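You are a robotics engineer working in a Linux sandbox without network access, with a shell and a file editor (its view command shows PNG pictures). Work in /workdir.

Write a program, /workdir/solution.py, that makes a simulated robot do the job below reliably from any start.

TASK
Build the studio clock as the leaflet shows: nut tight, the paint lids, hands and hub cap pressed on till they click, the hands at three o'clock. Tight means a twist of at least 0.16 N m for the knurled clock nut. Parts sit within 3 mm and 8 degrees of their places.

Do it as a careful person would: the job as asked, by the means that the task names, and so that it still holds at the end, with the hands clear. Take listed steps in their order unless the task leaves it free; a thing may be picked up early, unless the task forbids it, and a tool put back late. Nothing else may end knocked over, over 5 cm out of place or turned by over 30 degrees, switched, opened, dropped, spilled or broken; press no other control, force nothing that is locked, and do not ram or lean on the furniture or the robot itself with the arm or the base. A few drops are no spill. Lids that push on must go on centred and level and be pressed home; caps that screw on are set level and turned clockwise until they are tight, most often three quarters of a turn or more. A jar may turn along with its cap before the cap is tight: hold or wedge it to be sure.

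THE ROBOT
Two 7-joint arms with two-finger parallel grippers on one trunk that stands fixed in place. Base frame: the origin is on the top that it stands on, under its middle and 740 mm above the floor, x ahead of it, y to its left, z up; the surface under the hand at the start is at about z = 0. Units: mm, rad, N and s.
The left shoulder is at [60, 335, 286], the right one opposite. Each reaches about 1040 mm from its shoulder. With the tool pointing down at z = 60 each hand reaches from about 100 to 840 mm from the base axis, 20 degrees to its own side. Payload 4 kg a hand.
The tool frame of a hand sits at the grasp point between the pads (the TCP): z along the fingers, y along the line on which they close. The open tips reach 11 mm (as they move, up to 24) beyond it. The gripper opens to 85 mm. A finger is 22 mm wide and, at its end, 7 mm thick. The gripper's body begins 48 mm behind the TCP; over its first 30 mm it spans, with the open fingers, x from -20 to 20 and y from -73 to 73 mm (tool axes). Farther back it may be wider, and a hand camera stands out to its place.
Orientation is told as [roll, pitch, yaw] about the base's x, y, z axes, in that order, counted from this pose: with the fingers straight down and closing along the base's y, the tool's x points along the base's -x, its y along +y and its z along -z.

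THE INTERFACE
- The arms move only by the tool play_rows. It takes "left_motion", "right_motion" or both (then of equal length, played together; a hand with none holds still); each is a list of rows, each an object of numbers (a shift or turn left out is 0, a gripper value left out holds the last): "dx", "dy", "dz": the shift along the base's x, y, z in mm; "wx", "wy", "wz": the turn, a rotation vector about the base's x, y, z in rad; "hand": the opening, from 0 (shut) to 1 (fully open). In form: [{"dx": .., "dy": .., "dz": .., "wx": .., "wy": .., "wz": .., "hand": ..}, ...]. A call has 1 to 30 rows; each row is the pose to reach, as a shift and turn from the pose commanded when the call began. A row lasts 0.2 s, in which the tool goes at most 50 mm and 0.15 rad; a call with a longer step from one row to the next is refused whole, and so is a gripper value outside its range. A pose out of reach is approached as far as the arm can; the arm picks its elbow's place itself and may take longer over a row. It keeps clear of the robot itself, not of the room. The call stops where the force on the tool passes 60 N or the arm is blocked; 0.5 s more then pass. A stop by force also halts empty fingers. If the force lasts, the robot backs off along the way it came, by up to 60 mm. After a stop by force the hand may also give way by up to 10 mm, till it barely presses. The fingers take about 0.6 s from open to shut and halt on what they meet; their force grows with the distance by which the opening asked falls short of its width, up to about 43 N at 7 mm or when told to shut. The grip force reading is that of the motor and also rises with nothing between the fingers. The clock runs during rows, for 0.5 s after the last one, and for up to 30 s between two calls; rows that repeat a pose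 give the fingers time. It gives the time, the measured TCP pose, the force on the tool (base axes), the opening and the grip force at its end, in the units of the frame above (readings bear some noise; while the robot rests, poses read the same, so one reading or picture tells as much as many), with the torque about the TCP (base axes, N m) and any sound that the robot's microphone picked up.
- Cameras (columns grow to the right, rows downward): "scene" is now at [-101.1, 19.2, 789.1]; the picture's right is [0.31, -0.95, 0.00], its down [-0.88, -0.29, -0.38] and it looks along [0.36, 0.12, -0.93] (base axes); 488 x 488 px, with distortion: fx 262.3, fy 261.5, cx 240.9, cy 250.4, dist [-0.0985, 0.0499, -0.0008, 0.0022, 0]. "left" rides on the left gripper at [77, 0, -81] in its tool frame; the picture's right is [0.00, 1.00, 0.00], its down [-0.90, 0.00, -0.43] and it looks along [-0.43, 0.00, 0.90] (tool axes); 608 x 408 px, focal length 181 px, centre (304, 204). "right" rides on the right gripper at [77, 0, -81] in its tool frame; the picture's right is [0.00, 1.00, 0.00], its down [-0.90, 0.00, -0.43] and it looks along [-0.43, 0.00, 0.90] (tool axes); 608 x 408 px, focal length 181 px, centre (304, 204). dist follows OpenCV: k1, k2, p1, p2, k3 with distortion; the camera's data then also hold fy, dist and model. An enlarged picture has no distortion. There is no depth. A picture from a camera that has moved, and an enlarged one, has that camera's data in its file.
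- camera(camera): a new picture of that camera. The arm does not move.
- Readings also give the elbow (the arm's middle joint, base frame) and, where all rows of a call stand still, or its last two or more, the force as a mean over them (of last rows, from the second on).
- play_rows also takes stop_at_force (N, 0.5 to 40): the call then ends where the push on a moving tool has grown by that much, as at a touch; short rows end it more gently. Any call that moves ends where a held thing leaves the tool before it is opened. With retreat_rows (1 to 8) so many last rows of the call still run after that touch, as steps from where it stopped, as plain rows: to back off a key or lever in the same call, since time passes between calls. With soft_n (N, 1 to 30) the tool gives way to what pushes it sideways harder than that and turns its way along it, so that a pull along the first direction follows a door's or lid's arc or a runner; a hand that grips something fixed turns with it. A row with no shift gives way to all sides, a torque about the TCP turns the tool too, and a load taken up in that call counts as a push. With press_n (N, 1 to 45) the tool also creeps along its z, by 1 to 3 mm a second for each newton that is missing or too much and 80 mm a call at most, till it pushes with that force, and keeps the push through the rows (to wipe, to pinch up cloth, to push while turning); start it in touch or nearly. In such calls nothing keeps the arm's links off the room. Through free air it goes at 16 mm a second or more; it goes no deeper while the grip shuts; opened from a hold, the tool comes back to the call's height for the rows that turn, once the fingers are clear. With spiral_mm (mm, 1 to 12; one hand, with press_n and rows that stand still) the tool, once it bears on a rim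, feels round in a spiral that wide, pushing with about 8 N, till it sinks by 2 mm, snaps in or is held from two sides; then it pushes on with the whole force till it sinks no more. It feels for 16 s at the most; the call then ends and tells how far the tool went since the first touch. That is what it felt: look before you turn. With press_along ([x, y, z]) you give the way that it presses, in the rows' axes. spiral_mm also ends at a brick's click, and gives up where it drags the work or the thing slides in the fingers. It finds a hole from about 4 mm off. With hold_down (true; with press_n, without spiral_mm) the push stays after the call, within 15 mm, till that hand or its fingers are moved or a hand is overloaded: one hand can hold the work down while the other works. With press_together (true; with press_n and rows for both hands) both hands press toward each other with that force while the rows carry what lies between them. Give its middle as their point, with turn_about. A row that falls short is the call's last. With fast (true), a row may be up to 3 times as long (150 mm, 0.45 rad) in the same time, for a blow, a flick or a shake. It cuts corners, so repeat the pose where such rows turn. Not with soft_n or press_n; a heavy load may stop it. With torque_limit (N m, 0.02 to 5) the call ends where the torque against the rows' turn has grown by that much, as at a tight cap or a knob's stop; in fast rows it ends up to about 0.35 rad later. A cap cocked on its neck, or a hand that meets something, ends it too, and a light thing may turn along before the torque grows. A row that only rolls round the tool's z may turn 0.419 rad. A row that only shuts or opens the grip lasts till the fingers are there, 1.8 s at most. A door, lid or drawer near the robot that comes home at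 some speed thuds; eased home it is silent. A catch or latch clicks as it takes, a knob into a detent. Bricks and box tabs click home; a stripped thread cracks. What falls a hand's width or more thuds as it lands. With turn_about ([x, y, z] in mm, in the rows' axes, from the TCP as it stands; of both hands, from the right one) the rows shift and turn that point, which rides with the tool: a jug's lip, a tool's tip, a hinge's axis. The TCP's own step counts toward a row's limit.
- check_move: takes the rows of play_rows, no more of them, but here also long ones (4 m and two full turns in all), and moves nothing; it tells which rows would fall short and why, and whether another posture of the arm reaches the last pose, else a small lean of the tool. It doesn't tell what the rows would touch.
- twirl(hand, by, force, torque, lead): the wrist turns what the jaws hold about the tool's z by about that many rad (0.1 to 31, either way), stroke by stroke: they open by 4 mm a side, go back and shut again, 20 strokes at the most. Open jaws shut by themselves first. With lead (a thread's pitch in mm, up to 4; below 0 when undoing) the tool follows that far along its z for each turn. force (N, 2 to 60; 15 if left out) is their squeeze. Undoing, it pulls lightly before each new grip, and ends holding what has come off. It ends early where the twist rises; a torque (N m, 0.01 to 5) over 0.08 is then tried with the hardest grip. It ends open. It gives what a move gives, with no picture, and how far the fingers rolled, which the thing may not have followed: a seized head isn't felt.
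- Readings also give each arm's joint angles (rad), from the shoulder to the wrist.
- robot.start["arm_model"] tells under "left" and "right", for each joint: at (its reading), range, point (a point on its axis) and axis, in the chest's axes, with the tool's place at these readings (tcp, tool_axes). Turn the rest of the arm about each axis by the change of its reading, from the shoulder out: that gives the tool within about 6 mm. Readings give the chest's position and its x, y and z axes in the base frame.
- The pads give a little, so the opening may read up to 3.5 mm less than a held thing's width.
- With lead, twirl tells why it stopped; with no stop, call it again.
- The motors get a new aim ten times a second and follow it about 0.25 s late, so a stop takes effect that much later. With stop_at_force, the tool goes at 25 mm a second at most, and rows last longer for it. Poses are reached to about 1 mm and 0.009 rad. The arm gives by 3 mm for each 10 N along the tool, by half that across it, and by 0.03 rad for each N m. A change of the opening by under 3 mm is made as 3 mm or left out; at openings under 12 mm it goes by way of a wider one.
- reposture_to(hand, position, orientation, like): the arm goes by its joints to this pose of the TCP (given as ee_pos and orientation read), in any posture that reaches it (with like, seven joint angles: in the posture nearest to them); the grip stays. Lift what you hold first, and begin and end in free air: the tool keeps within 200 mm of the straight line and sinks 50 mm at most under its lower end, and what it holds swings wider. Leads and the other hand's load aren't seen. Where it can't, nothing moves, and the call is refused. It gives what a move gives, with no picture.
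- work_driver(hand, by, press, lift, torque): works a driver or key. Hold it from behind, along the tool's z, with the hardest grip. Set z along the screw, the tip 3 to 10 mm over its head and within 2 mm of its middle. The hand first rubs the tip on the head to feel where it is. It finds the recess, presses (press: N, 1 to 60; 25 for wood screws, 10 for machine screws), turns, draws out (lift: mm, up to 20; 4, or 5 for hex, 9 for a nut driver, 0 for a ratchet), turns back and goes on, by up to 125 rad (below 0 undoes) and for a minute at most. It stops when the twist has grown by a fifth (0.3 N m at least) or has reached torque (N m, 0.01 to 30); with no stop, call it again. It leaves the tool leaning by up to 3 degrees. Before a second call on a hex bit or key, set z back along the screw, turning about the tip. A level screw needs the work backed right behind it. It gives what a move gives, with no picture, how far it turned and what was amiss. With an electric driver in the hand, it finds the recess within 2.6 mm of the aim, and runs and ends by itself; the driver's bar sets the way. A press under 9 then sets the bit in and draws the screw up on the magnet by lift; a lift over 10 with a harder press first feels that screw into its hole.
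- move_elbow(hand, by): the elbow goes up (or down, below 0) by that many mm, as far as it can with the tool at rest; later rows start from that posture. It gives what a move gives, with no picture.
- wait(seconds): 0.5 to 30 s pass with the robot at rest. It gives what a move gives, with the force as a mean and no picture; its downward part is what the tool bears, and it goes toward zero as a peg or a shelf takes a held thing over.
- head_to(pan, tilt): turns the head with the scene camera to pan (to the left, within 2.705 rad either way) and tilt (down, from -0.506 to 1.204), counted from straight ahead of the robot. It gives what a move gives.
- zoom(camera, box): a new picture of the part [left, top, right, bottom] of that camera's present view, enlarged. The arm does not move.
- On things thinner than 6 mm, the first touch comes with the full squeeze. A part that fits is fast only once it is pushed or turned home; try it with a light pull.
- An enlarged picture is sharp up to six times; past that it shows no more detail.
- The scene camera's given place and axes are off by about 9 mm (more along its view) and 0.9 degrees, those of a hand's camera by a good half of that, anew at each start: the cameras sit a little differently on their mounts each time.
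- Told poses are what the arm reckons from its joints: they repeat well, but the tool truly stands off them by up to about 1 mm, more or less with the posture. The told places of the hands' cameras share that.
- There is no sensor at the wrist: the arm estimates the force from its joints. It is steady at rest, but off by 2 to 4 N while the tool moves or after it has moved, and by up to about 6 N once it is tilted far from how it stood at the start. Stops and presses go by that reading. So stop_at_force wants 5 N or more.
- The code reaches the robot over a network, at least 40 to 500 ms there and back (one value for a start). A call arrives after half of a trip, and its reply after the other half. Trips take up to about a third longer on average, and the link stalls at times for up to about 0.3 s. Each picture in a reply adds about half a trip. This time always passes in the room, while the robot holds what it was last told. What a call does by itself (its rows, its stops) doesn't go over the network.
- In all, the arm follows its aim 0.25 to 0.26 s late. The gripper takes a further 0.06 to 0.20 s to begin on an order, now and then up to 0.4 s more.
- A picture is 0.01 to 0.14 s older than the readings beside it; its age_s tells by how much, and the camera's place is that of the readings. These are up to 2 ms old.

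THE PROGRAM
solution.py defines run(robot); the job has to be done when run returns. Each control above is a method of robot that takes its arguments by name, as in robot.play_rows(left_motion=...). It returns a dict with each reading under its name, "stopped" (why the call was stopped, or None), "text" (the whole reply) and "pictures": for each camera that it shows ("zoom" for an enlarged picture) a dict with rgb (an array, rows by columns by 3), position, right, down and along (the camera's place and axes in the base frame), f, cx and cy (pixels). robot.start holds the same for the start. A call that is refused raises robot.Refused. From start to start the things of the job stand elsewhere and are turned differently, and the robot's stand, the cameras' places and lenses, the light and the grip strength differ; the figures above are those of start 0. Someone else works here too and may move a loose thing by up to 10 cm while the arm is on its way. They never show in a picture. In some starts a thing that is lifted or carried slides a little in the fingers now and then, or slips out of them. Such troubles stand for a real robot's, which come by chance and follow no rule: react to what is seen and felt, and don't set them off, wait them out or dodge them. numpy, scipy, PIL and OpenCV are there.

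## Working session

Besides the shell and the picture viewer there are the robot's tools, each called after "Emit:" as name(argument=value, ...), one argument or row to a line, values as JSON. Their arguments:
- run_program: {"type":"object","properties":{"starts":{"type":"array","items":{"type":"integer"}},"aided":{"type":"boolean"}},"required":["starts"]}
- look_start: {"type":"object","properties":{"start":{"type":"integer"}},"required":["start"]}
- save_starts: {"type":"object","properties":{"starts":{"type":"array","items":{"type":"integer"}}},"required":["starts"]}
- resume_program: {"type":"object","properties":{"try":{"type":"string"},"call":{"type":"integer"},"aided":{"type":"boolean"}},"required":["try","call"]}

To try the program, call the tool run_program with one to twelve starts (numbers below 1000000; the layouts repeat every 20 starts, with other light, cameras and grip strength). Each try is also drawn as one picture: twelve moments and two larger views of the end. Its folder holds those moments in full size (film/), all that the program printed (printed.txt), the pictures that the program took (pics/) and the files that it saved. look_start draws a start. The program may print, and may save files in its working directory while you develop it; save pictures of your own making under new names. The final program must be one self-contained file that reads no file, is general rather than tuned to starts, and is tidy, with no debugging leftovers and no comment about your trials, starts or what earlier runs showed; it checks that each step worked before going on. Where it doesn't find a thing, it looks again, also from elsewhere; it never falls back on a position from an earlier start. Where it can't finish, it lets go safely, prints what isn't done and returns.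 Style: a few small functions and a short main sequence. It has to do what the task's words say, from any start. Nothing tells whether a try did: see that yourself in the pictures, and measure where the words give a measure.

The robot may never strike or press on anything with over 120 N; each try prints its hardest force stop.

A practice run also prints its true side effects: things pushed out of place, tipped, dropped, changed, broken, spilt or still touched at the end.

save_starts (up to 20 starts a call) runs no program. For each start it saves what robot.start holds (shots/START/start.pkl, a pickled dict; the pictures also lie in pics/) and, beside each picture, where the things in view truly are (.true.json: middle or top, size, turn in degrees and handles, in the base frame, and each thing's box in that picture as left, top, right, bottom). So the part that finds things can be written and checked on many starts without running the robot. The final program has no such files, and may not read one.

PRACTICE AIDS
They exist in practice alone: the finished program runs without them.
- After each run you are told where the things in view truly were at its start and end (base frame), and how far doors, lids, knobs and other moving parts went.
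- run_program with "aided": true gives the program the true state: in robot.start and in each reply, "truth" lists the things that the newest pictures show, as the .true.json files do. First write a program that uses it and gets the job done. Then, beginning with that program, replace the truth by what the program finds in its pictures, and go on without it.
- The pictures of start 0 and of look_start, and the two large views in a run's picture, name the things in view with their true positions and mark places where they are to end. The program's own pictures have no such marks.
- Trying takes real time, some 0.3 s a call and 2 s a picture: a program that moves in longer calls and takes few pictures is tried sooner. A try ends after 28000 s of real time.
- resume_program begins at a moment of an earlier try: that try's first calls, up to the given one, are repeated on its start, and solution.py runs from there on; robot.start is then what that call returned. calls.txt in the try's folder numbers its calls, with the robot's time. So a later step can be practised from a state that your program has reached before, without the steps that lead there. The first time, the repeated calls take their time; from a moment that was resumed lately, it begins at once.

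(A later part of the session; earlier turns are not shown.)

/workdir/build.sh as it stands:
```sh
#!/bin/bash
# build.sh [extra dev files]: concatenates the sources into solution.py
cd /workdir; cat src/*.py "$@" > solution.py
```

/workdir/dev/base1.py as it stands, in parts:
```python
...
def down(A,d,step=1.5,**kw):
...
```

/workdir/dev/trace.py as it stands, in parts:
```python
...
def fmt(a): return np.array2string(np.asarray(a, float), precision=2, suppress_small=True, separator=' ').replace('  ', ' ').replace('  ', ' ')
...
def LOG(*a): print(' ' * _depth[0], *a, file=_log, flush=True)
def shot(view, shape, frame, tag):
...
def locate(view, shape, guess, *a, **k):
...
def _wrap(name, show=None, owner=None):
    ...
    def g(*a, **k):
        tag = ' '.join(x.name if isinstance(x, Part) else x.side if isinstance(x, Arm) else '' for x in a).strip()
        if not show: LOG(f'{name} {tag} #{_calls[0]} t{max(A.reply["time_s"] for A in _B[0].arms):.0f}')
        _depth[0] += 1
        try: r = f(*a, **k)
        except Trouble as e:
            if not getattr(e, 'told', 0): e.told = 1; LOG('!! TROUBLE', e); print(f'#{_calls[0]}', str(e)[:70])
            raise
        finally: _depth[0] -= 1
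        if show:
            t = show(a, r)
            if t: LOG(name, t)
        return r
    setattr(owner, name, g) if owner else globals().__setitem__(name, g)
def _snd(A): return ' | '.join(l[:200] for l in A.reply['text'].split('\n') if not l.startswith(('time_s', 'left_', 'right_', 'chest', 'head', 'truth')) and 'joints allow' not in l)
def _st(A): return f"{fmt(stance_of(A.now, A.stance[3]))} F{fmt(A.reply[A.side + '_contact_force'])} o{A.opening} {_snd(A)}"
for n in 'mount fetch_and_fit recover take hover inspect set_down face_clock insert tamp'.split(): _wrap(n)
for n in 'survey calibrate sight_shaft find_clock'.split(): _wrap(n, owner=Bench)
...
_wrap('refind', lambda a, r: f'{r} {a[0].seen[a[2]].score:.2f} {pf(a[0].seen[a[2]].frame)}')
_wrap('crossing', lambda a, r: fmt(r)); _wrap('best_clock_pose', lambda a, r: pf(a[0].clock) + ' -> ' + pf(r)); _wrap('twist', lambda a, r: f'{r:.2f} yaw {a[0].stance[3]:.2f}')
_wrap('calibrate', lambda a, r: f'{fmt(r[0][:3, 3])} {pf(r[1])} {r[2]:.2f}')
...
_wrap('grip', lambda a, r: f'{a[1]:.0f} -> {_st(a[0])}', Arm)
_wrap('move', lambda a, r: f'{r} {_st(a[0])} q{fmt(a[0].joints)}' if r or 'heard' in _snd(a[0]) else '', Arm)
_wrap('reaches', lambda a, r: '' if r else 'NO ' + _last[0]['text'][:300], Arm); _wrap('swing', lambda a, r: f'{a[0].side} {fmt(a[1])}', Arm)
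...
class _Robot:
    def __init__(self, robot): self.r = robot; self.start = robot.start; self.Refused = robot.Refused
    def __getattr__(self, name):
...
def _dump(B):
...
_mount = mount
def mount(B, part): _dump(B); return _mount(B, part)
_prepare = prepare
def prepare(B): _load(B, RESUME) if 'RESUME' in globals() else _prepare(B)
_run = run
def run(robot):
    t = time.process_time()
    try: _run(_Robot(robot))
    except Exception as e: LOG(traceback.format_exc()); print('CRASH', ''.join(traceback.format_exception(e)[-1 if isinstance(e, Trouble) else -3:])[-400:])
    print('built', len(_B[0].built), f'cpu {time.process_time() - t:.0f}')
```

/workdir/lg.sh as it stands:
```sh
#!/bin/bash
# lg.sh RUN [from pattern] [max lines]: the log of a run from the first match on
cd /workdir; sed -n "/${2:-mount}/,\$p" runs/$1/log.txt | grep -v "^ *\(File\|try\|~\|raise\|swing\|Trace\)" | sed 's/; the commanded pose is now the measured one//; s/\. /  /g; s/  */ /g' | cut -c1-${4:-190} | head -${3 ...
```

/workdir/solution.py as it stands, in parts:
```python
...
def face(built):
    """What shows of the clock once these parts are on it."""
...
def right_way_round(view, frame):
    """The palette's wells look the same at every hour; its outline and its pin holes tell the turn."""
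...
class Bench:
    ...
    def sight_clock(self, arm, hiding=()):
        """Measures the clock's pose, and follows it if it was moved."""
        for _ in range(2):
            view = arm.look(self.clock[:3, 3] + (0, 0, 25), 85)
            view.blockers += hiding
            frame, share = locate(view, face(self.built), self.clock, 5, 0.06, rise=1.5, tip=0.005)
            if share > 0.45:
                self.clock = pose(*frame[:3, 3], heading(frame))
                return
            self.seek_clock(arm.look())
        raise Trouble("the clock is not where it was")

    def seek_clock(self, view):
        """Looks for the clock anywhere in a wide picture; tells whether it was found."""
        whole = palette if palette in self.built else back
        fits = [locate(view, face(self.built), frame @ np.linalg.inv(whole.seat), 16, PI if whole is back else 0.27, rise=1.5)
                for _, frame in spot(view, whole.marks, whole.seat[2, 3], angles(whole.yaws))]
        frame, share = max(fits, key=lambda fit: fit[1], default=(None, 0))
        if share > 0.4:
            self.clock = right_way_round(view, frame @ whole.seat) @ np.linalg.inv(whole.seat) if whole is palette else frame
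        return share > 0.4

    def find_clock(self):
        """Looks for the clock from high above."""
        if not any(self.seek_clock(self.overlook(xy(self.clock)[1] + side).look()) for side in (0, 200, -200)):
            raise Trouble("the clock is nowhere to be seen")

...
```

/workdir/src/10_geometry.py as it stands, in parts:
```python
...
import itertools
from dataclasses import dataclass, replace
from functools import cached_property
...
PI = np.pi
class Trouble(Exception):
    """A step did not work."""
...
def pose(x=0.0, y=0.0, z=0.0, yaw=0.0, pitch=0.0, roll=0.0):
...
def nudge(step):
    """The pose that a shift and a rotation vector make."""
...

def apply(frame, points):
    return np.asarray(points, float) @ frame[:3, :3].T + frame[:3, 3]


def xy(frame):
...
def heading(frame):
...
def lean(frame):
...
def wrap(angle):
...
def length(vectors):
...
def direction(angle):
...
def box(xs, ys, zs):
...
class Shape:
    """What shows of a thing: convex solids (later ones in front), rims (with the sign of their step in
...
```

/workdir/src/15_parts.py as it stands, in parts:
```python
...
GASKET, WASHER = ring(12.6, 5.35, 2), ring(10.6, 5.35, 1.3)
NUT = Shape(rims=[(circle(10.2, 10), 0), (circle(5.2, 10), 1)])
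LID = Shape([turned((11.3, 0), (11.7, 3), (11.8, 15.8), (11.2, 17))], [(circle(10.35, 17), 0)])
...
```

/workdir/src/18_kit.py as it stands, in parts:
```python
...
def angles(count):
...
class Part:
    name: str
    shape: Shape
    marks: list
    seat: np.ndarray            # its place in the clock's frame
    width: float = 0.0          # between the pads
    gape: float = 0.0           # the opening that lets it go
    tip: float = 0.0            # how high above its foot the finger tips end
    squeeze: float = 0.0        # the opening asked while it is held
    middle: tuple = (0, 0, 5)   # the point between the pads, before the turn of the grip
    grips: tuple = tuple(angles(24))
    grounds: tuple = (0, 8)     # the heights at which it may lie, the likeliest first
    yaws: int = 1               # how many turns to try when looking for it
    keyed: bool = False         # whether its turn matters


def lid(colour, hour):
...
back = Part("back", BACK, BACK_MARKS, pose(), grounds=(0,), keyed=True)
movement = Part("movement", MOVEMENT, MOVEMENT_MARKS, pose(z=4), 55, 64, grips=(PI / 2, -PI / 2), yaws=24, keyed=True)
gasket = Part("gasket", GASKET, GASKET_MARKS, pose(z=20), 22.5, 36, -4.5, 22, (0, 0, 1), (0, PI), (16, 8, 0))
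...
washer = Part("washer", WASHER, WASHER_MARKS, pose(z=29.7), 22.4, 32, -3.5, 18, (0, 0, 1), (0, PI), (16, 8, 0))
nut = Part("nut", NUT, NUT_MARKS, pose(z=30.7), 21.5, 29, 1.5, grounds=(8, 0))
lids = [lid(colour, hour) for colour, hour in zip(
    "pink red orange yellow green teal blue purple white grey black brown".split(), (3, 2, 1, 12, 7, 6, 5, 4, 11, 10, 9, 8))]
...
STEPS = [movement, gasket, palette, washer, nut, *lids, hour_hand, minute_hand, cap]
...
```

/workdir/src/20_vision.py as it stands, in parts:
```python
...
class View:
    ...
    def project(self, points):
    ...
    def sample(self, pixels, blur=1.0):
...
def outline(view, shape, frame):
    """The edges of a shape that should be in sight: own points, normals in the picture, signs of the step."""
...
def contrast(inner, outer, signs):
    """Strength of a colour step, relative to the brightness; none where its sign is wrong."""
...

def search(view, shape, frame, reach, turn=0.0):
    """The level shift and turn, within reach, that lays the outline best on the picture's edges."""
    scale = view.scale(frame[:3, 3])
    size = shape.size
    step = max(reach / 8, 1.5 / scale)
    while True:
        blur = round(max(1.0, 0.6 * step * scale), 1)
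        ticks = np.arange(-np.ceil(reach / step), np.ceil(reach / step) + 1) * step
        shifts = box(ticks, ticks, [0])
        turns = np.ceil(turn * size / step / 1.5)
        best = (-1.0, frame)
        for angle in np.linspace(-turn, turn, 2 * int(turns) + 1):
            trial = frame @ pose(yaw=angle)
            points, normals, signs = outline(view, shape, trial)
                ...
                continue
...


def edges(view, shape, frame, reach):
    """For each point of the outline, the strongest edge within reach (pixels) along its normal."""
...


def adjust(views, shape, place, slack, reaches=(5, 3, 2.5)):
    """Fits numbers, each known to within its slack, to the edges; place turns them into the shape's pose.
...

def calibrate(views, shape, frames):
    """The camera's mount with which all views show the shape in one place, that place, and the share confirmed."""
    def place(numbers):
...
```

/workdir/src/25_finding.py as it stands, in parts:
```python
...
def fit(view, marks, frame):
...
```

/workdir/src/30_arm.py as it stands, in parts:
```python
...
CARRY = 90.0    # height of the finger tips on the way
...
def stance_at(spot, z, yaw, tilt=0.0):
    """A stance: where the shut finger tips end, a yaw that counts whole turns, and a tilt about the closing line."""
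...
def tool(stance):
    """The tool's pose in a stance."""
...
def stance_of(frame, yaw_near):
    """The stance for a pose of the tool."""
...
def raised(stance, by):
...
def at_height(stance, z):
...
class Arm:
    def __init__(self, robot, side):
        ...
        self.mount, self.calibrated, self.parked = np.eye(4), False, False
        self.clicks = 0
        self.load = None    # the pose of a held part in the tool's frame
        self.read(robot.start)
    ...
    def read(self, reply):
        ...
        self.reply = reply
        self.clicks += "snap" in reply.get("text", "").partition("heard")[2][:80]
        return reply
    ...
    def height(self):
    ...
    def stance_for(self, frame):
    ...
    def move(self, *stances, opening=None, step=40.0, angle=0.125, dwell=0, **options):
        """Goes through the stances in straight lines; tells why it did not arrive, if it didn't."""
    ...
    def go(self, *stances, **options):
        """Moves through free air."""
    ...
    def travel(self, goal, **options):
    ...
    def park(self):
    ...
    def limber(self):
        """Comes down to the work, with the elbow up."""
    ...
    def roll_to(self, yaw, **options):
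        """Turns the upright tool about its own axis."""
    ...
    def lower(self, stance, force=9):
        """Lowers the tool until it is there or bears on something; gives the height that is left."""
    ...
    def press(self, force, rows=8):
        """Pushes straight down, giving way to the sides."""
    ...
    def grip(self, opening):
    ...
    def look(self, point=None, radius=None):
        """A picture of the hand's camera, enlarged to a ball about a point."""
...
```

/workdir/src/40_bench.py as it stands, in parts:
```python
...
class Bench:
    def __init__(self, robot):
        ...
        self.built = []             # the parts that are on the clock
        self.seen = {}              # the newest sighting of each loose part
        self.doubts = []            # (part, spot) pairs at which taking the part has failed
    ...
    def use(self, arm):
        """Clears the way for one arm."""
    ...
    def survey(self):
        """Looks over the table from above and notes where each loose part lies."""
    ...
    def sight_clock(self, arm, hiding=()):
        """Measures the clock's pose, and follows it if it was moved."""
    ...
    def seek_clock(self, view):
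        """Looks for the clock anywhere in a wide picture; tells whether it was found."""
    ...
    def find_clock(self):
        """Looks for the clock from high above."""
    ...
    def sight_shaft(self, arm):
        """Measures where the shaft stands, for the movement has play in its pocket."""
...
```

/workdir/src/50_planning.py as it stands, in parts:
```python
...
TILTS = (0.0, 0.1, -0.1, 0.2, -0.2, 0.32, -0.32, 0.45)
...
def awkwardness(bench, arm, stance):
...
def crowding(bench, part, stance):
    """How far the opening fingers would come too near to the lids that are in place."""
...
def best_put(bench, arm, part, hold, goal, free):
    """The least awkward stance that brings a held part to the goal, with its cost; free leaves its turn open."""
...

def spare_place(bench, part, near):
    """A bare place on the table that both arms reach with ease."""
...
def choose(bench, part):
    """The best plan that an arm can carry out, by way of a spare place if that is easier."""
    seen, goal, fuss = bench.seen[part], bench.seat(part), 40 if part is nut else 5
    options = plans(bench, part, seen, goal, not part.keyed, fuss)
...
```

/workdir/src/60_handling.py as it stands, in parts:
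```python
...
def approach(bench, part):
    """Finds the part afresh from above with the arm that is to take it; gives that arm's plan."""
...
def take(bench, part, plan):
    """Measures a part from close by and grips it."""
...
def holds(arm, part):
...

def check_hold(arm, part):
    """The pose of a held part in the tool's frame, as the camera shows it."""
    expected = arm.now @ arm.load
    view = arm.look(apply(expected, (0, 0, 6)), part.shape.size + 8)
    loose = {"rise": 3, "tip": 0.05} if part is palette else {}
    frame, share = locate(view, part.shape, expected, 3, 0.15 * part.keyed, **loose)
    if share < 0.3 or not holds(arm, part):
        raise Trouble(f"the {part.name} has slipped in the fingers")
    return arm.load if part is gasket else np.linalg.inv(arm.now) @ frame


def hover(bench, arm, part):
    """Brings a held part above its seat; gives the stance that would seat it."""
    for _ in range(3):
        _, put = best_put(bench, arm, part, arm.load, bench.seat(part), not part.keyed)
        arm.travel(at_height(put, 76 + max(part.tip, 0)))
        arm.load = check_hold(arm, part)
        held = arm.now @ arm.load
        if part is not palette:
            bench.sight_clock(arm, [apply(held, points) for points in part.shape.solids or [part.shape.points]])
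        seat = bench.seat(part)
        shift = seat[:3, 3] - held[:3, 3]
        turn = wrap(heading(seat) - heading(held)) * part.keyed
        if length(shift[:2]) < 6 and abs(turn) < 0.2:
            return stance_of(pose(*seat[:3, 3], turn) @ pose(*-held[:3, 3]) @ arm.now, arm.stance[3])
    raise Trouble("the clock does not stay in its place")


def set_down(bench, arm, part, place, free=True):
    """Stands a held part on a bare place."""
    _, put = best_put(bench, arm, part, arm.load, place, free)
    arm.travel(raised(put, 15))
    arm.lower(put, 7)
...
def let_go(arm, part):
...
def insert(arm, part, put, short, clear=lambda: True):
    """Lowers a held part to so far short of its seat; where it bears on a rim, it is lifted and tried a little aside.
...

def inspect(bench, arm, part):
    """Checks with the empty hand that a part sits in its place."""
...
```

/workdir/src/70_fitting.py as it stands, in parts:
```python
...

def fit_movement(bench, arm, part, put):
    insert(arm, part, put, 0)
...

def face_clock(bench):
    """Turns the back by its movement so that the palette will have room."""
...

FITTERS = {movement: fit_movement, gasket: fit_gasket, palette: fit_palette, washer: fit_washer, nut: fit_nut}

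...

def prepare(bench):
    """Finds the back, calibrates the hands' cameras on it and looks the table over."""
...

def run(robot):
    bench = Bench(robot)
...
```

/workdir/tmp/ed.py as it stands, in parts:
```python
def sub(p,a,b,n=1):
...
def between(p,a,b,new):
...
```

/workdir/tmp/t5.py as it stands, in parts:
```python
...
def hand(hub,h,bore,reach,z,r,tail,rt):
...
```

```bash
cd /workdir && ls runs/044_start1 | grep -v "^v\|state" ; cat runs/044_start1/printed.txt | tail -20; python tmp/mont.py tmp/m.png 2 1 runs/044_start1/v19.jpg runs/044_start2/v0{13,14}.jpg 2>&1 | tail -1; ls runs/044_start1/ | head -30; grep -n check_hold runs/044_start*/log.txt | cut -c1-140
```

```text
calls.txt
film
film.png
log.txt
pics
printed.txt
solution.py
#67 the right arm was stopped: stopped in row 11 (right hand): the held th
#161 the movement does not go in
#220 the gasket is not down on the movement
#248 the gasket is nowhere to be seen
#273 the gasket is nowhere to be seen
#298 the gasket is nowhere to be seen
#323 the gasket is nowhere to be seen
#348 the gasket is nowhere to be seen
#352 the gasket is nowhere to be seen
CRASH <run_path>.Trouble: the gasket is nowhere to be seen

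built 1 cpu 111

calls.txt
film
film.png
log.txt
pics
printed.txt
solution.py
state197.pkl
state53.pkl
v001.jpg
v002.jpg
v003.jpg
v004.jpg
v005.jpg
v006.jpg
v007.jpg
v008.jpg
v009.jpg
v010.jpg
v011.jpg
v012.jpg
v013.jpg
v014.jpg
v015.jpg
v016.jpg
v017.jpg
v018.jpg
v019.jpg
v020.jpg
v021.jpg
runs/044_start1/log.txt:71:    loc check_hold v19 s0.37 [232.12 164.83 75.92 -14.39 0.36] d [0.29 3.54 0. ] -4.6
runs/044_start1/log.txt:139:    loc check_hold v25 s0.64 [231.09 161.11 76.19 -9.29 0. ] d [ 0.04 -0.08 0. ] 0.4
runs/044_start1/log.txt:162:    loc check_hold v32 s0.44 [229.12 161.51 80.51 94.99 0.38] d [ 0.4 0.2 -0. ] 0.0
runs/044_start2/log.txt:38:    loc check_hold v12 s0.64 [288.96 255.03 75.96 140.64 0.29] d [-0.4 -1.14 -0. ] 0.0
runs/044_start2/log.txt:62:    loc check_hold v19 s0.39 [289.08 257.64 79.73 95.18 0.11] d [-0.7 0.15 -0. ] 0.0
runs/044_start3/log.txt:40:    loc check_hold v12 s0.67 [300.73 398.39 76.36 155.36 0.4 ] d [-0.07 0.04 0. ] -0.1
runs/044_start3/log.txt:75:    loc check_hold v18 s0.74 [301.6 394.78 75.88 156.83 0.35] d [-0.44 0.02 -0. ] 0.1
runs/044_start3/log.txt:118:    loc check_hold v24 s0.58 [301.26 389.59 75.71 157.1 0.29] d [ 0.21 -0.44 0. ] 0.0
runs/044_start3/log.txt:150:    loc check_hold v30 s0.58 [300.1 387.29 75.68 158.94 0.06] d [-0.26 -0.54 0. ] 0.3
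runs/044_start4/log.txt:40:    loc check_hold v12 s0.66 [293.2 300.29 75.9 168.59 0.18] d [ 0.08 -1.02 0. ] 0.1
runs/044_start4/log.txt:63:    loc check_hold v19 s0.39 [292.17 302.01 80.74 93.76 0.21] d [-0.25 -0.17 0. ] 0.0
runs/044_start6/log.txt:38:    loc check_hold v12 s0.61 [ 240.37 214.2 76.2 -170.7  0.21] d [-0.58 -0.06 0. ] -0.8
runs/044_start6/log.txt:61:    loc check_hold v19 s0.37 [240.51 215.95 81.07 85.3 0.13] d [0.51 0.6 0. ] 0.0
runs/044_start7/log.txt:38:    loc check_hold v12 s0.56 [ 265.98 279.5 75.97 -109.91 0.29] d [-0.25 0.4 -0. ] -0.3
runs/044_start7/log.txt:61:    loc check_hold v19 s0.39 [266.67 280.27 80.81 85.62 0.11] d [0.38 1.02 0. ] 0.0
```

```bash
cd /workdir && python tmp/mont.py tmp/m.png 2 1 runs/044_start1/v019.jpg runs/044_start1/v025.jpg runs/044_start1/v032.jpg runs/044_start2/v019.jpg; ./lg.sh 044_start3 "mount movement" 60 330 | grep -v "loc seek_clock.* s0.[012]"
```

```text
 mount movement #53 t128
 fetch_and_fit movement #53 t128
 reaches NO right hand would fall short: row 16, 17 (row 16: the arm would meet the robot's body; short by 3.0 mm and 0.367 rad; another posture of the arm reaches the last pose)
 choose 4.8 right [ 13.03 129.53 -3.67 -3.75 0.32] [301.09 398.29 4 -2 0.32] spare None
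 refind True 0.89 [ 15.63 128.18 -0.58 55.49 0 ]
 reaches NO right hand would fall short: row 14, 15, 16, 17 (row 14: the arm would meet the robot's body; short by 11.0 mm and 1.047 rad; another posture of the arm reaches the last pose)
 choose 3.6 right [ 16.05 127.89 -0.58 -3.74 0.32] [301.09 398.29 4 -2 0.32] spare None
 take movement #62 t147
 loc measure v11 s0.70 [ 15.2 127.84 -0.94 55.53 0 ] d [-0.43 -0.34 -0.36] 0.0
 crossing [ 15.47 127.96 -0.19]
 lower -0.2 [ 16.05 126.67 -0.36 -3.74 0.33] F[-0.1 -1.4 -0.6] o69.1 
 grip 0 -> [ 16.05 126.77 -0.16 -3.74 0.33] F[-0.4 -1.3 -0.4] o56.2 
 hover right movement #67 t160
 loc check_hold v12 s0.67 [300.73 398.39 76.36 155.36 0.4 ] d [-0.07 0.04 0 ] -0.1
 loc sight_clock v13 s1.00 [301.36 397.3 -0.27 156.06 0.19] d [ 0.48 -0.53 -0.27] 0.5
 insert right movement #71 t167
 move fell short [302.41 399.06 9.41 -2 0.34] F[-0.9 -0.3 5.4] o56.2 q[ 1.06 1.19 -0.57 0.91 0.74 0.87 -0.49]
 move fell short [302.4 399.07 9.12 -1.99 0.34] F[-1.5 -2.9 11.8] o56.2 q[ 1.07 1.19 -0.57 0.9 0.74 0.87 -0.48]
 lower 5.4 [302.4 399.07 9.12 -1.99 0.34] F[-1.5 -2.9 11.8] o56.2 
 move fell short [302.34 398.95 9.12 -1.99 0.33] F[0.3 2.4 5.4] o56.2 q[ 1.07 1.19 -0.57 0.9 0.74 0.87 -0.48]
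 move fell short [301.65 397.12 9.93 -1.97 0.33] F[0.1 2.5 1.1] o56.2 q[ 1.05 1.19 -0.58 0.91 0.73 0.87 -0.45]
 !! TROUBLE the right arm was stopped: fell short
 recover movement #76 t177
 set_down right movement #76 t177
 move fell short [ 15.19 125.32 12.96 -3.73 0.32] F[ 0.6 -0.9 -0.9] o56.2 q[ 1.73 0.86 -0.14 1.53 0.36 1.04 -2.66]
 lower 0.5 [ 16.4 127.69 0.36 -3.74 0.32] F[ 0.1 -0.4 -1 ] o56.2 
 grip 64 -> [ 16.4 127.69 0.46 -3.74 0.32] F[ 0.1 -0.4 -0.3] o64.1 
 find_clock #82 t190
 loc seek_clock v14 s0.95 [301.7 394.79 0.43 156.7 0 ] d [-0.2 0.33 0.43] 156.7
 seek_clock True [301.7 394.79 0.43 156.7 0 ]
 fetch_and_fit movement #87 t206
 reaches NO right hand would fall short: row 16, 17 (row 16: the arm would meet the robot's body; short by 3.0 mm and 0.367 rad; another posture of the arm reaches the last pose)
 choose 4.1 right [ 15.93 128.08 0.29 -3.74 0.32] [301.92 395.26 4.39 -1.98 0.32] spare None
 refind True 0.87 [ 15.12 128.14 -0.4 55.56 0 ]
 reaches NO right hand would fall short: row 14, 15, 16, 17 (row 14: the arm would meet the robot's body; short by 11.0 mm and 1.03 rad; another posture of the arm reaches the last pose)
 choose 3.6 right [ 15.54 127.85 -0.4 -3.74 0.32] [301.9 395.26 4.43 -1.98 0.32] spare None
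 take movement #97 t224
 loc measure v17 s0.68 [ 15.04 128.02 -1.04 55.59 0 ] d [-0.08 -0.12 -0.64] 0.0
 crossing [ 15.1 128.08 -0.96]
 lower 0.0 [ 15.91 127.5 -0.96 -3.74 0.33] F[ 0.3 -0.7 -0.2] o68.8 
 grip 0 -> [ 15.91 127.7 -0.76 -3.74 0.33] F[ 0.4 -0.6 -0.2] o56.2 
 hover right movement #102 t237
 loc check_hold v18 s0.74 [301.6 394.78 75.88 156.83 0.35] d [-0.44 0.02 -0 ] 0.1
 loc sight_clock v19 s1.00 [300.18 394.37 -0.23 157.48 0.2 ] d [-1.52 -0.41 -0.66] 0.8
 insert right movement #106 t244
 move fell short [301.23 395.54 10.12 -1.97 0.34] F[-0.9 -2.7 6.5] o56.2 q[ 1.06 1.18 -0.58 0.92 0.75 0.87 -0.47]
 move stopped in row 4 (right hand): the force on the tool changed by as much as was asked; the commanded pose now lies on the row's line, as far along as the tool got [301.27 395.15 10.12 -1.97 0.33] F[-0.7 -1.7 0.5] o56.2 stopped in row 4 (right hand): the force on the tool changed by as much as was asked; the commanded pose n
 lower 6.2 [301.27 395.15 10.12 -1.97 0.33] F[-0.7 -1.7 0.5] o56.2 stopped in row 4 (right hand): the force on the tool changed by as much as was asked; the commanded pose now lies on the row's line, as far along as the tool got
 move stopped in row 4 (right hand): the force on the tool changed by as much as was asked; the commanded pose now lies on the row's line, as far along as the tool got [301.86 395.37 10.22 -1.97 0.34] F[-1.1 -1.7 0 ] o56.2 stopped in row 4 (right hand): the force on the tool changed by as much as was asked; the commanded pose no
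 move stopped in row 4 (right hand): the force on the tool changed by as much as was asked; the commanded pose now lies on the row's line, as far along as the tool got [301.86 395.37 10.12 -1.97 0.34] F[-0.4 -1.6 0.2] o56.2 stopped in row 4 (right hand): the force on the tool changed by as much as was asked; the commanded pose n
 lower 6.2 [301.86 395.37 10.12 -1.97 0.34] F[-0.4 -1.6 0.2] o56.2 stopped in row 4 (right hand): the force on the tool changed by as much as was asked; the commanded pose now lies on the row's line, as far along as the tool got
 move stopped in row 5 (right hand): the force on the tool changed by as much as was asked; the commanded pose now lies on the row's line, as far along as the tool got [300.51 395.85 10.22 -1.97 0.34] F[ 1.4 -1 0.2] o56.2 stopped in row 5 (right hand): the force on the tool changed by as much as was asked; the commanded pose now
 move stopped in row 4 (right hand): the force on the tool changed by as much as was asked; the commanded pose now lies on the row's line, as far along as the tool got [300.47 395.87 10.12 -1.97 0.34] F[ 0.8 -0.6 0.1] o56.2 stopped in row 4 (right hand): the force on the tool changed by as much as was asked; the commanded pose n
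 lower 6.2 [300.47 395.87 10.12 -1.97 0.34] F[ 0.8 -0.6 0.1] o56.2 stopped in row 4 (right hand): the force on the tool changed by as much as was asked; the commanded pose now lies on the row's line, as far along as the tool got
 move fell short [301.52 395.47 10.11 -1.97 0.34] F[-1.5 -1.6 6.3] o56.2 q[ 1.06 1.18 -0.56 0.94 0.73 0.85 -0.46]
 move fell short [301.54 395.49 9.81 -1.97 0.34] F[-1.5 -3.6 12.6] o56.2 q[ 1.06 1.18 -0.56 0.93 0.73 0.85 -0.46]
 lower 5.9 [301.54 395.49 9.81 -1.97 0.34] F[-1.5 -3.6 12.6] o56.2 
 move fell short [301.52 395.47 9.83 -1.97 0.33] F[-0.5 2.8 5.7] o56.2 q[ 1.06 1.18 -0.57 0.92 0.72 0.87 -0.45]
```

View /workdir/tmp/m.png

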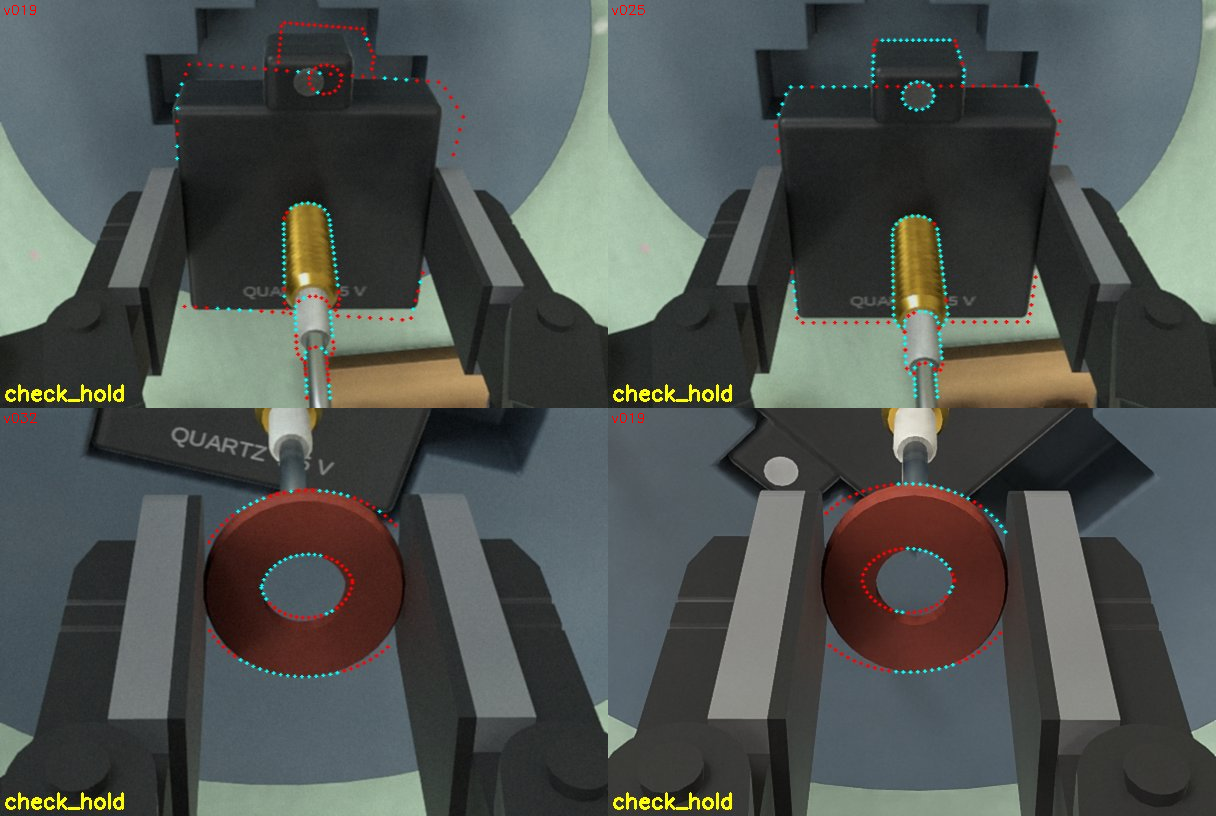

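```bash
cd /workdir && for d in runs/044_start*; do echo $d $(stat -c %y $d/solution.py | cut -c12-19) $(stat -c %y $d/pics/* | sort | head -1 | cut -c12-19) $(stat -c %y $d/printed.txt | cut -c12-19) $(wc -l < $d/calls.txt) $(ls $d/pics | wc -l); done; cat src/17_colours.py; tail -3 runs/044_start1/calls.txt | cut -c1-200; du -sh runs; df -h /workdir | tail -1; cat tmp/ed.py
```

```text
runs/044_start1 09:38:03 00:00:00 09:50:41 352 300
runs/044_start2 09:37:41 00:00:00 09:46:47 250 260
runs/044_start3 09:37:44 00:00:00 09:47:49 270 172
runs/044_start4 09:37:45 00:00:00 09:47:51 278 274
runs/044_start6 09:37:46 00:00:00 09:47:15 255 264
runs/044_start7 09:38:07 00:00:00 09:48:38 265 268
# ---------------------------------------------------------------- colours

# As they show once a picture is balanced so that the table has its colour.
TABLE = (150, 175, 150)
COLOURS = [("table", TABLE), ("table", (95, 113, 96)), ("wood", (177, 142, 92)), ("wood", (140, 108, 70)),
           ("slate", (93, 109, 113)), ("rubber", (168, 81, 64)), ("brass", (224, 187, 73)), ("brass", (150, 115, 35)),
           ("brass", (226, 215, 105)), ("brass", (226, 220, 145)),
           ("yellow", (234, 220, 62)), ("orange", (219, 138, 59)), ("red", (196, 62, 54)), ("pink", (232, 124, 161)),
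           ("purple", (143, 85, 155)), ("blue", (60, 108, 175)), ("teal", (52, 159, 152)), ("green", (147, 200, 74)),
           ("brown", (113, 80, 58)), ("black", (55, 56, 54)), ("grey", (132, 138, 135)), ("white", (232, 239, 223))]
GROUND = "table wood"


def among(colours):
    """For each of the known colours, whether it is one of these."""
    return np.array([name in colours.split() for name, _ in COLOURS])


def hue_and_tone(rgb):
    red, green, blue = np.moveaxis(np.log(np.asarray(rgb, np.float32) + 20), -1, 0)
    return np.stack([red - green, blue - green, 0.1 * (red + green + blue)], -1)


def colour_labels(rgb):
    """For each pixel, the number of the nearest of the known colours."""
    rgb = cv2.GaussianBlur(rgb, (0, 0), 0.8)
    red, blue, tone = np.moveaxis(hue_and_tone(rgb), -1, 0)
    greenish = (abs(red + blue + 0.26) < 0.13) & (abs(red - blue) < 0.22) & (tone > 1.35)
    table = np.median(rgb[greenish], 0) if greenish.mean() > 0.02 else TABLE
    known = hue_and_tone([colour for _, colour in COLOURS])
    return np.argmax(hue_and_tone(rgb * np.divide(TABLE, table)) @ known.T - np.sum(known ** 2, 1) / 2, -1)


def dots(z, *spots):
    return np.array([(x, y, z) for x, y in spots], float)


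def rings(z, *radii):
    return np.vstack([circle(radius, z, count=12) for radius in radii])


# Marks tell a thing by the colours at points of it; the first point is the one to search for.
def lid_marks(colour):
    return [(colour, rings(17, 0, 4, 7.5)), (GROUND, rings(8.5, 17, 19)), (GROUND, rings(8.5, 23, 27))]


def hand_marks(tip, reach):
    return [(tip, box((reach - 7, reach - 9, reach - 5), [0], [4])), ("black", box(range(-10, reach - 26, 4), [0], [5])),
            ("black grey", rings(7, 4.5)), (GROUND, box((-16, 15, 25, 35), (-7.5, 7.5), [2]))]


BACK_MARKS = [("slate", dots(20, (0, -70))), ("slate", rings(20, 70, 90)), (GROUND, rings(10, 120))]
MOVEMENT_MARKS = [("black", box((18, -18, -22, 22), (-20, -10, 10, 20), [16])), ("black grey slate", box((-6, 6), (30, 34), [15])),
                  (GROUND, dots(10, (-23, 37), (23, 37), (-18, 40), (18, 40))), (GROUND, rings(8, 50))]
PALETTE_MARKS = [("wood", dots(8, (-52, 0))), ("wood", rings(8, 30, 100)), ("wood", box((-115, -165), (-15, 0, 15), [8])),
                 ("table", dots(8, (-140, 12), (-195, 0), (-140, 92), (-150, -85), (122, 0), (0, 125), (0, -125)))]
GASKET_MARKS = [("rubber red", rings(2, 8, 10.5)), ("wood brown black", rings(2, 1.5)), (GROUND + " brown", rings(0, 17))]
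WASHER_MARKS = [("brass yellow", rings(1, 7.5, 8.5)), ("wood brown black", rings(1, 1.5)), (GROUND + " brown", rings(0, 15))]
NUT_MARKS = [("white grey", rings(10, 7.5, 8.5)), ("black brown slate wood", rings(10, 1.5)), (GROUND, rings(5, 19))]
CAP_MARKS = [("brass", dots(7, (0, 0))), ("brass yellow white", rings(7, 2, 4.5)), (GROUND, rings(5, 10.5, 12)), (GROUND, rings(5, 15, 18))]
350 736.8 s reposture_to
351 742.5 s reposture_to
352 742.9 s camera
992M	runs
/dev/vda        252G  2.5G   79G   3% /
def sub(p,a,b,n=1):
    p=p if '/' in p else __import__('glob').glob(f'/workdir/src/{p}*')[0]
    s=open(p).read(); assert s.count(a)>=1,(p,a); open(p,'w').write(s.replace(a,b) if n==0 else s.replace(a,b,n))

def between(p,a,b,new):
    p=p if '/' in p else __import__('glob').glob(f'/workdir/src/{p}*')[0]; s=open(p).read(); i=s.index(a); j=s.index(b,i) if b else len(s)
    open(p,'w').write(s[:i]+new+s[j:])
```

```bash
cd /workdir
python - <<'EOF'
import sys; sys.path.insert(0,'/workdir/tmp')
from ed import *
# search in any plane
between('20','def search(','def edges(','''def search(view, shape, frame, reach, turn=0.0, plane=np.eye(3)):
    """The shift and turn in a plane, within reach, that lays the outline best on the picture's edges."""
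    scale = view.scale(frame[:3, 3])
    size = shape.size
    step = max(reach / 8, 1.5 / scale)
    while True:
        blur = round(max(1.0, 0.6 * step * scale), 1)
        ticks = np.arange(-np.ceil(reach / step), np.ceil(reach / step) + 1) * step
        shifts = box(ticks, ticks, [0]) @ plane.T
        turns = np.ceil(turn * size / step / 1.5)
        best = (-1.0, frame)
        for angle in np.linspace(-turn, turn, 2 * int(turns) + 1):
            trial = shifted(frame, np.r_[0, 0, 0, 0, 0, angle], plane)
            points, normals, signs = outline(view, shape, trial)
            if len(points) < 8:
                continue
            pixels = view.project(apply(trial, points) + shifts[:, None])
            steps = contrast(view.sample(pixels - blur * normals, blur), view.sample(pixels + blur * normals, blur), signs)
            scores = np.mean(steps / (steps + 0.08), 1)
            if scores.max() > best[0]:
                best = (scores.max(), pose(*shifts[scores.argmax()]) @ trial)
        frame = best[1]
        if step * scale < 2.5:
            return frame
        reach, turn, step = 1.5 * step, min(turn, 2 * step / size), step / 2.5


''')
sub('10','def apply(','''def shifted(frame, step, axes):
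    """A pose after a shift and a turn about its own origin, both told in other axes."""
    return pose(*frame[:3, 3]) @ nudge(np.r_[axes @ step[:3], axes @ step[3:6]]) @ pose(*-frame[:3, 3]) @ frame


def apply(''')
sub('20','def calibrate(views','''def locate_held(view, shape, guess, hand):
    """The pose of a shape that may have slid and turned between the pads, and the share that is confirmed."""
    pads = hand[:3, [2, 0, 1]]
    frame = search(view, shape, guess, 8, 0.25, pads)
    slack = np.array([3, 3, 0.5, 0.02, 0.02, 0.08])
    numbers, share = adjust([view], shape, lambda numbers: shifted(frame, numbers, pads), slack)
    return shifted(frame, numbers, pads), share


def calibrate(views''')
sub('15','NUT = Shape','''SQUEEZED_GASKET = Shape([GASKET.solids[0] * (1.02, 0.89, 1)], bores=[[end * (1, 0.82, 1) for end in GASKET.bores[0]]])
NUT = Shape''')
sub('18','''    keyed: bool = False         # whether its turn matters
''','''    keyed: bool = False         # whether its turn matters
    fuss: float = 5             # the cost of fitting it with the tool tilted
''')
sub('18','yaws=24, keyed=True)','yaws=24, keyed=True, fuss=30)')
sub('18','1.5, grounds=(8, 0))','1.5, grounds=(8, 0), fuss=40)')
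sub('50','seen, goal, fuss = bench.seen[part], bench.seat(part), 40 if part is nut else 5','seen, goal, fuss = bench.seen[part], bench.seat(part), part.fuss')
sub('50','def spare_place(','''def stance_over(bench, part):
    """The arm, and its stance in the air, with which to work on a part that is at its seat."""
    def cost(arm, stance):
        return (awkwardness(bench, arm, stance) + crowding(bench, part, stance) / 2 + part.fuss * abs(stance[4])
                + (1 if arm is not bench.arm else 0.3 * abs(stance[3] - arm.stance[3])))

    seat = bench.seat(part)
    yaws = heading(seat) + np.array(part.grips) if part.keyed else bench.arm.stance[3] + angles(24)
    options = [(arm, arm.stance_for(tool(stance_at(xy(seat), CARRY - 8, yaw, tilt))))
               for arm in bench.arms for yaw in yaws for tilt in TILTS]
    return min(options, key=lambda option: cost(*option))


def spare_place(''')

between('60','def check_hold','def set_down','''def check_hold(arm, part):
    """The pose of a held part in the tool's frame, as the camera shows it."""
    expected, shape = arm.now @ arm.load, SQUEEZED_GASKET if part is gasket else part.shape
    view = arm.look(apply(expected, (0, 0, 6)), shape.size + 8)
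    loose = {"rise": 3, "tip": 0.05} if part is palette else {}
    frame, share = locate(view, shape, expected, 3, 0.15 * part.keyed, **loose)
    slid, slid_share = locate_held(view, shape, expected, arm.now)
    if slid_share > share + 0.1 and length(slid[:3, 3] - expected[:3, 3]) + 20 * lean(np.linalg.inv(expected) @ slid) > 2:
        frame, share = slid, slid_share
    if share < 0.3 or not holds(arm, part):
        raise Trouble(f"the {part.name} has slipped in the fingers")
    return np.linalg.inv(arm.now) @ frame


def hover(bench, arm, part):
    """Brings a held part above its seat; gives the stance that would seat it."""
    for _ in range(4):
        _, put = best_put(bench, arm, part, arm.load, bench.seat(part), not part.keyed)
        arm.travel(raised(put, (80 if part in (gasket, washer, palette) else 76) - part.seat[2, 3]))
        arm.load = check_hold(arm, part)
        held = arm.now @ arm.load
        if part is not palette:
            bench.sight_clock(arm, [apply(held, points) for points in part.shape.solids or [part.shape.points]])
        seat = bench.seat(part)
        shift = seat[:3, 3] - held[:3, 3]
        turn = wrap(heading(seat) - heading(held)) * part.keyed
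        if length(shift[:2]) < 6 and abs(turn) < 0.2 and lean(held) < 0.04:
            return stance_of(pose(*seat[:3, 3], turn) @ pose(*-held[:3, 3]) @ arm.now, arm.stance[3])
    raise Trouble(f"the {part.name} does not stay over its seat")


''')

between('70','def fit_movement','def face_clock','''def place_movement(arm, part, put):
    insert(arm, part, put, 0)


def place_gasket(arm, part, put):
    """The gasket is tight on the thread; it is started in the grip."""
    insert(arm, part, put, 25)
    arm.press(14, rows=5)


def place_palette(arm, part, put):
    """The palette hides the clock and tips in the fingers where it bears on something, so it is watched on the way down."""
    def level():
        return lean(np.linalg.inv(arm.load) @ check_hold(arm, part)) < 0.016

    for short in (39, 17, 4):
        put = insert(arm, part, put, short, level)
    arm.lower(put, 6)


def place_washer(arm, part, put):
    """The finger tips reach below the washer, so it slides the last bit by itself."""
    insert(arm, part, put, 4.5)


def place_nut(arm, part, put):
    """Sets the nut on the thread and gives it a first turn."""
    insert(arm, part, put, 7)
    arm.press(6, rows=4)
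    arm.roll_to(stroke_end(arm), torque_limit=0.35)


def place_snap(arm, part, put):
    """Lids, hands and cap are first pressed in the grip."""
    insert(arm, part, put, 2)
    for force in (17, 25):
        if not arm.clicked:
            arm.press(force)


def come_over(bench, part, opening):
    """Holds the empty hand above a part that is at its seat."""
    arm, stance = stance_over(bench, part)
    bench.use(arm).limber()
    arm.travel(stance, opening=part.gape)
    bench.sight_clock(arm)
    yaw, tilt = stance[3:]
    spot = xy(bench.seat(part)) - 8 * np.sign(tilt) * direction(yaw)
    arm.go(stance_at(spot, *stance[2:]), opening=opening, dwell=4)
    return arm


def tamp(bench, part, top, opening, home):
    """Presses on a part's top with the finger tips, ever harder, till it is home."""
    arm = come_over(bench, part, opening)
    above = arm.stance
    arm.lower(at_height(above, top))
    for force in (22, 30, 37, 45, 45):
        arm.press(force, rows=10)
        if home(arm):
            arm.go(above)
            arm.grip(40)
            return
    raise Trouble(f"the {part.name} does not go home")


def push_gasket(bench, part):
    tamp(bench, part, 33, 14, lambda arm: arm.height() < 23.5)


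def push_snap(bench, part):
    if not any(arm.clicked for arm in bench.arms):
        top = bench.seat(part)[2, 3] + (25 if part in lids else 14)
        tamp(bench, part, top, {hour_hand: 8, minute_hand: 6}.get(part, 0), lambda arm: arm.clicked)


def stroke_end(arm):
    """The yaw at which a clockwise stroke of the wrist ends."""
    return min(arm.yaw(arm.stance, roll) for roll in (0.45, 0.45 + 1.5 * PI))


def twist(arm):
    """The torque against a clockwise turn; the reading errs anew with each move, so it is a mean over small ones."""
    readings = []
    for _ in range(8):
        arm.roll_to(arm.stance[3] - 0.015, dwell=2)
        readings.append(arm.twist)
    return np.mean(readings)


def tighten(bench, part):
    """Turns the nut down, stroke by stroke, slowly toward the end."""
    arm = come_over(bench, part, part.gape)
    end = stroke_end(arm)
    for _ in range(12):
        arm.roll_to(end + 1.5 * PI)
        if arm.lower(at_height(arm.stance, 34)) > 2:
            raise Trouble("the fingers found no room beside the nut")
        arm.grip(0)
        if not holds(arm, part):
            raise Trouble("the nut is not between the fingers")
        while arm.stance[3] > end + 0.1:
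            before = arm.stance[3]
            if bench.wound < 18:
                suspect = arm.roll_to(end, torque_limit=0.35)
            else:
                suspect = arm.roll_to(before - 0.22) or arm.twist > 0.17
            if suspect and twist(arm) > 0.24:
                let_go(arm, part)
                bench.seek_clock(arm.look())
                return
            bench.wound += before - arm.stance[3]
        arm.grip(part.gape)
    raise Trouble("the nut does not tighten")


''')
between('70','FITTERS = ','def prepare','''PLACE = {movement: place_movement, gasket: place_gasket, palette: place_palette, washer: place_washer, nut: place_nut}
SECURE = {gasket: push_gasket, nut: tighten} | dict.fromkeys([*lids, hour_hand, minute_hand, cap], push_snap)


# ---------------------------------------------------------------- the job

def bring(bench, part):
    """Takes a part to its seat, or to a spare place from which it is easier to fit."""
    if part is palette:
        face_clock(bench)
    plan = approach(bench, part)
    arm = plan.arm
    take(bench, part, plan)
    if plan.spare is not None:
        set_down(bench, arm, part, plan.spare)
        return
    PLACE.get(part, place_snap)(arm, part, hover(bench, arm, part))
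    del bench.seen[part]
    bench.placed = part
    let_go(arm, part)


def look_for(bench, part):
    """Finds a part that was lost from sight, at its seat or on the table."""
    bench.find_clock()
    arm, stance = stance_over(bench, part)
    bench.use(arm).limber()
    arm.travel(at_height(stance, CARRY), opening=85)
    if sits(bench, arm, part):
        bench.placed = part
        return
    bench.survey()
    if part not in bench.seen:
        raise Trouble(f"the {part.name} is nowhere to be seen")


def attempt(bench, part):
    if part not in bench.seen:
        look_for(bench, part)
    for _ in range(4):
        if bench.placed is not part:
            bring(bench, part)
    if bench.placed is part and part in SECURE:
        SECURE[part](bench, part)
    if bench.placed is not part or not sits(bench, bench.arm, part):
        raise Trouble(f"the {part.name} does not sit in its place")
    bench.built.append(part)


def recover(bench, part):
    """Empties the hand safely after a try that failed."""
    arm, bench.placed = bench.arm, None
    if arm.load is not None and holds(arm, part):
        set_down(bench, arm, part, bench.seen[part].frame, not part.keyed and part not in (gasket, washer))
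        bench.find_clock()
        return
    if arm.load is not None:
        bench.seen.pop(part, None)
    if arm.stance[2] < 70:
        arm.grip(max(arm.opening, part.gape))
    arm.load = None
    arm.move(at_height(arm.stance, max(arm.stance[2], CARRY)))


def mount(bench, part, tries=6):
    """Fits one part; after a mishap it looks where the part has got to and tries again."""
    for arm in bench.arms:
        arm.clicked = False
    for left in reversed(range(tries)):
        try:
            attempt(bench, part)
            break
        except (Trouble, bench.robot.Refused):
            recover(bench, part)
            if not left:
                raise
    if part in (movement, palette, lids[-1]):
        bench.sight_shaft(bench.arm)


''')
between('70','def run(robot)',None,'''def withdraw(bench):
    """Opens the hands and takes them clear of the work."""
    for arm in sorted(bench.arms, key=lambda arm: arm is not bench.arm):
        with suppress(Trouble, bench.robot.Refused):
            if arm.load is not None:
                arm.lower(at_height(arm.stance, 0))
                arm.grip(min(arm.opening + 9, 85))
            arm.park()


def run(robot):
    bench = Bench(robot)
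    try:
        prepare(bench)
        for part in STEPS:
            mount(bench, part)
    except (Trouble, robot.Refused) as trouble:
        print(f"Stopped: {trouble}. Not fitted:", ", ".join(part.name for part in STEPS if part not in bench.built))
    withdraw(bench)
''')
between('60','def inspect(',None,'''def sits(bench, arm, part):
    """Looks with the empty hand whether a part is in its place."""
    if part is palette:
        arm.go(stance_at(xy(bench.clock), CARRY, *arm.stance[3:]))
    bench.sight_clock(arm, also=part)
    seat = bench.seat(part)
    view = arm.look(apply(seat, (0, 0, 6)), part.shape.size + 8)
    frame, share = locate(view, part.shape, seat, 5, 0.3 * part.keyed)
    turn = abs(wrap(heading(frame) - heading(seat))) * part.keyed
    return share > 0.25 and length(xy(frame) - xy(seat)) < 1.6 and turn < 0.09


''')
sub('10','from dataclasses','from contextlib import suppress\nfrom dataclasses')
sub('30','self.clicks = 0\n','self.clicked = False\n')
sub('30','self.clicks += "snap"','self.clicked |= "snap"')
sub('40','''        self.seen = {}              #''','''        self.placed = None          # the part that was last let go at its seat
        self.wound = 0.0            # how far the nut has been turned down
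        self.seen = {}              #''')
EOF
grep -n "def sight_clock" -A 24 src/40_bench.py | head -5
```

```text
119:    def sight_clock(self, arm, hiding=()):
120-        """Measures the clock's pose, and follows it if it was moved."""
121-        for _ in range(2):
122-            view = arm.look(self.clock[:3, 3] + (0, 0, 25), 85)
123-            view.blockers += hiding
```

```bash
cd /workdir && python - <<'EOF'
import sys; sys.path.insert(0,'/workdir/tmp')
from ed import *
sub('60','raised(put, (80 if part in (gasket, washer, palette) else 76) - part.seat[2, 3])','raised(put, 76 - part.seat[2, 3] - min(part.tip, 0))')
sub('60','bench.sight_clock(arm, also=part)','bench.sight_clock(arm)')
sub('40','frame, share = locate(view, face(self.built), self.clock,','frame, share = locate(view, face([*self.built, self.placed]), self.clock,')
between('40','    def seek_clock','    def find_clock','''    def seek_clock(self, view):
        """Looks for the clock anywhere in a wide picture; tells whether it was found."""
        for whole in [back] * (palette not in self.built) + [palette] * (gasket in self.built):
            shape, unseat = face([*self.built, whole]), np.linalg.inv(whole.seat)
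            for _, frame in spot(view, whole.marks, whole.seat[2, 3], angles(whole.yaws)):
                frame, share = locate(view, shape, frame @ unseat, 16, PI if whole is back else 0.27, rise=1.5)
                if share > 0.4 and length(xy(frame) - xy(self.clock)) < 150:
                    self.clock = frame if whole is back else right_way_round(view, frame @ whole.seat) @ unseat
                    self.placed = palette if whole is palette and palette not in self.built else self.placed
                    return True
        return False

''')
sub('70','''    end = stroke_end(arm)
    for _ in range(12):
        arm.roll_to(end + 1.5 * PI)
        if arm.lower(at_height(arm.stance, 34)) > 2:''','''    middle, end = arm.stance[:2], stroke_end(arm)
    for _ in range(12):
        arm.roll_to(end + 1.5 * PI)
        if arm.lower(stance_at(middle, 34, arm.stance[3])) > 2:''')
sub('70','bench.wound < 18','bench.wound < 23')
sub('50','for yaw in yaws for tilt in TILTS]','for yaw in yaws for tilt in (TILTS[:1] if part is nut else TILTS)]')
T='/workdir/dev/trace.py'
sub(T,"'mount fetch_and_fit recover take hover inspect set_down face_clock insert tamp'","'mount bring look_for recover take hover set_down face_clock insert tamp tighten'")
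sub(T,"def mount(B, part): _dump(B); return _mount(B, part)","""def mount(B, part):
    if part not in B.built: _dump(B); return _mount(B, part)
_locate_held = locate_held
def locate_held(view, shape, guess, hand):
    f, s = _locate_held(view, shape, guess, hand); R = hand[:3, :3].T
    pickle.dump(dict(png=cv2.imencode('.png', view.rgb.astype(np.uint8))[1], d={k: x for k, x in view.__dict__.items() if k in ('focal', 'middle', 'told', 'camera', 'blockers')},
                     guess=guess, hand=hand, part=STEPS[len(_B[0].built)].name), open(f'hold{_calls[0]}.pkl', 'wb'))
    LOG(f'held v{shot(view, shape, f, "held")} s{s:.2f}', fmt(R @ (f[:3, 3] - guess[:3, 3])), fmt(R @ Rotation.from_matrix(f[:3, :3] @ guess[:3, :3].T).as_rotvec())); return f, s
_wrap('sits', lambda a, r: str(r)); _wrap('stance_over', lambda a, r: f'{r[0].side} {fmt(r[1])}')""")
sub(T,"""_wrap('twist', lambda a, r: f'{r:.2f} yaw {a[0].stance[3]:.2f}')""","""_wrap('twist', lambda a, r: f'{r:.2f} wound {_B[0].wound:.1f}')""")
sub(T,"""return ' | '.join(l[:200] for""","""return ' | '.join(l[:200].replace('the force on the tool changed by as much as was asked', 'touch').split('; the commanded')[0] for""")
sub(T,"""lambda a, r: f'{r} {_st(a[0])} q{fmt(a[0].joints)}' if r or 'heard' in _snd(a[0]) else ''""","""lambda a, r: f'{r[:14] if r else r} {_st(a[0])} q{fmt(a[0].joints)}' if (r and 'as was asked' not in r) or 'heard' in _snd(a[0]) else ''""")
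sub(T,"print(f'#{_calls[0]}', str(e)[:70])","print(f'#{_calls[0]}', str(e).replace('the ', '').replace('was stopped: stopped in', '')[:60])")
sub(T,"self.r = robot;","self.r = robot; self.n = 0;")
EOF
./build.sh dev/trace.py && python -c "
import os; os.chdir('/tmp')
import runpy; runpy.run_path('/workdir/solution.py')" && echo ok
```

```text
ok
```

```bash
cd /workdir && python - <<'EOF'
import sys; sys.path.insert(0,'/workdir/tmp')
from ed import *
between('70','    for left in reversed','    if part in (movement, palette, lids[-1])','''    for count in range(tries):
        try:
            if count:
                recover(bench, part)
            attempt(bench, part)
            break
        except (Trouble, bench.robot.Refused):
            if count == tries - 1:
                raise
''')
EOF
./build.sh dev/trace.py
```

```text
(no output)
```

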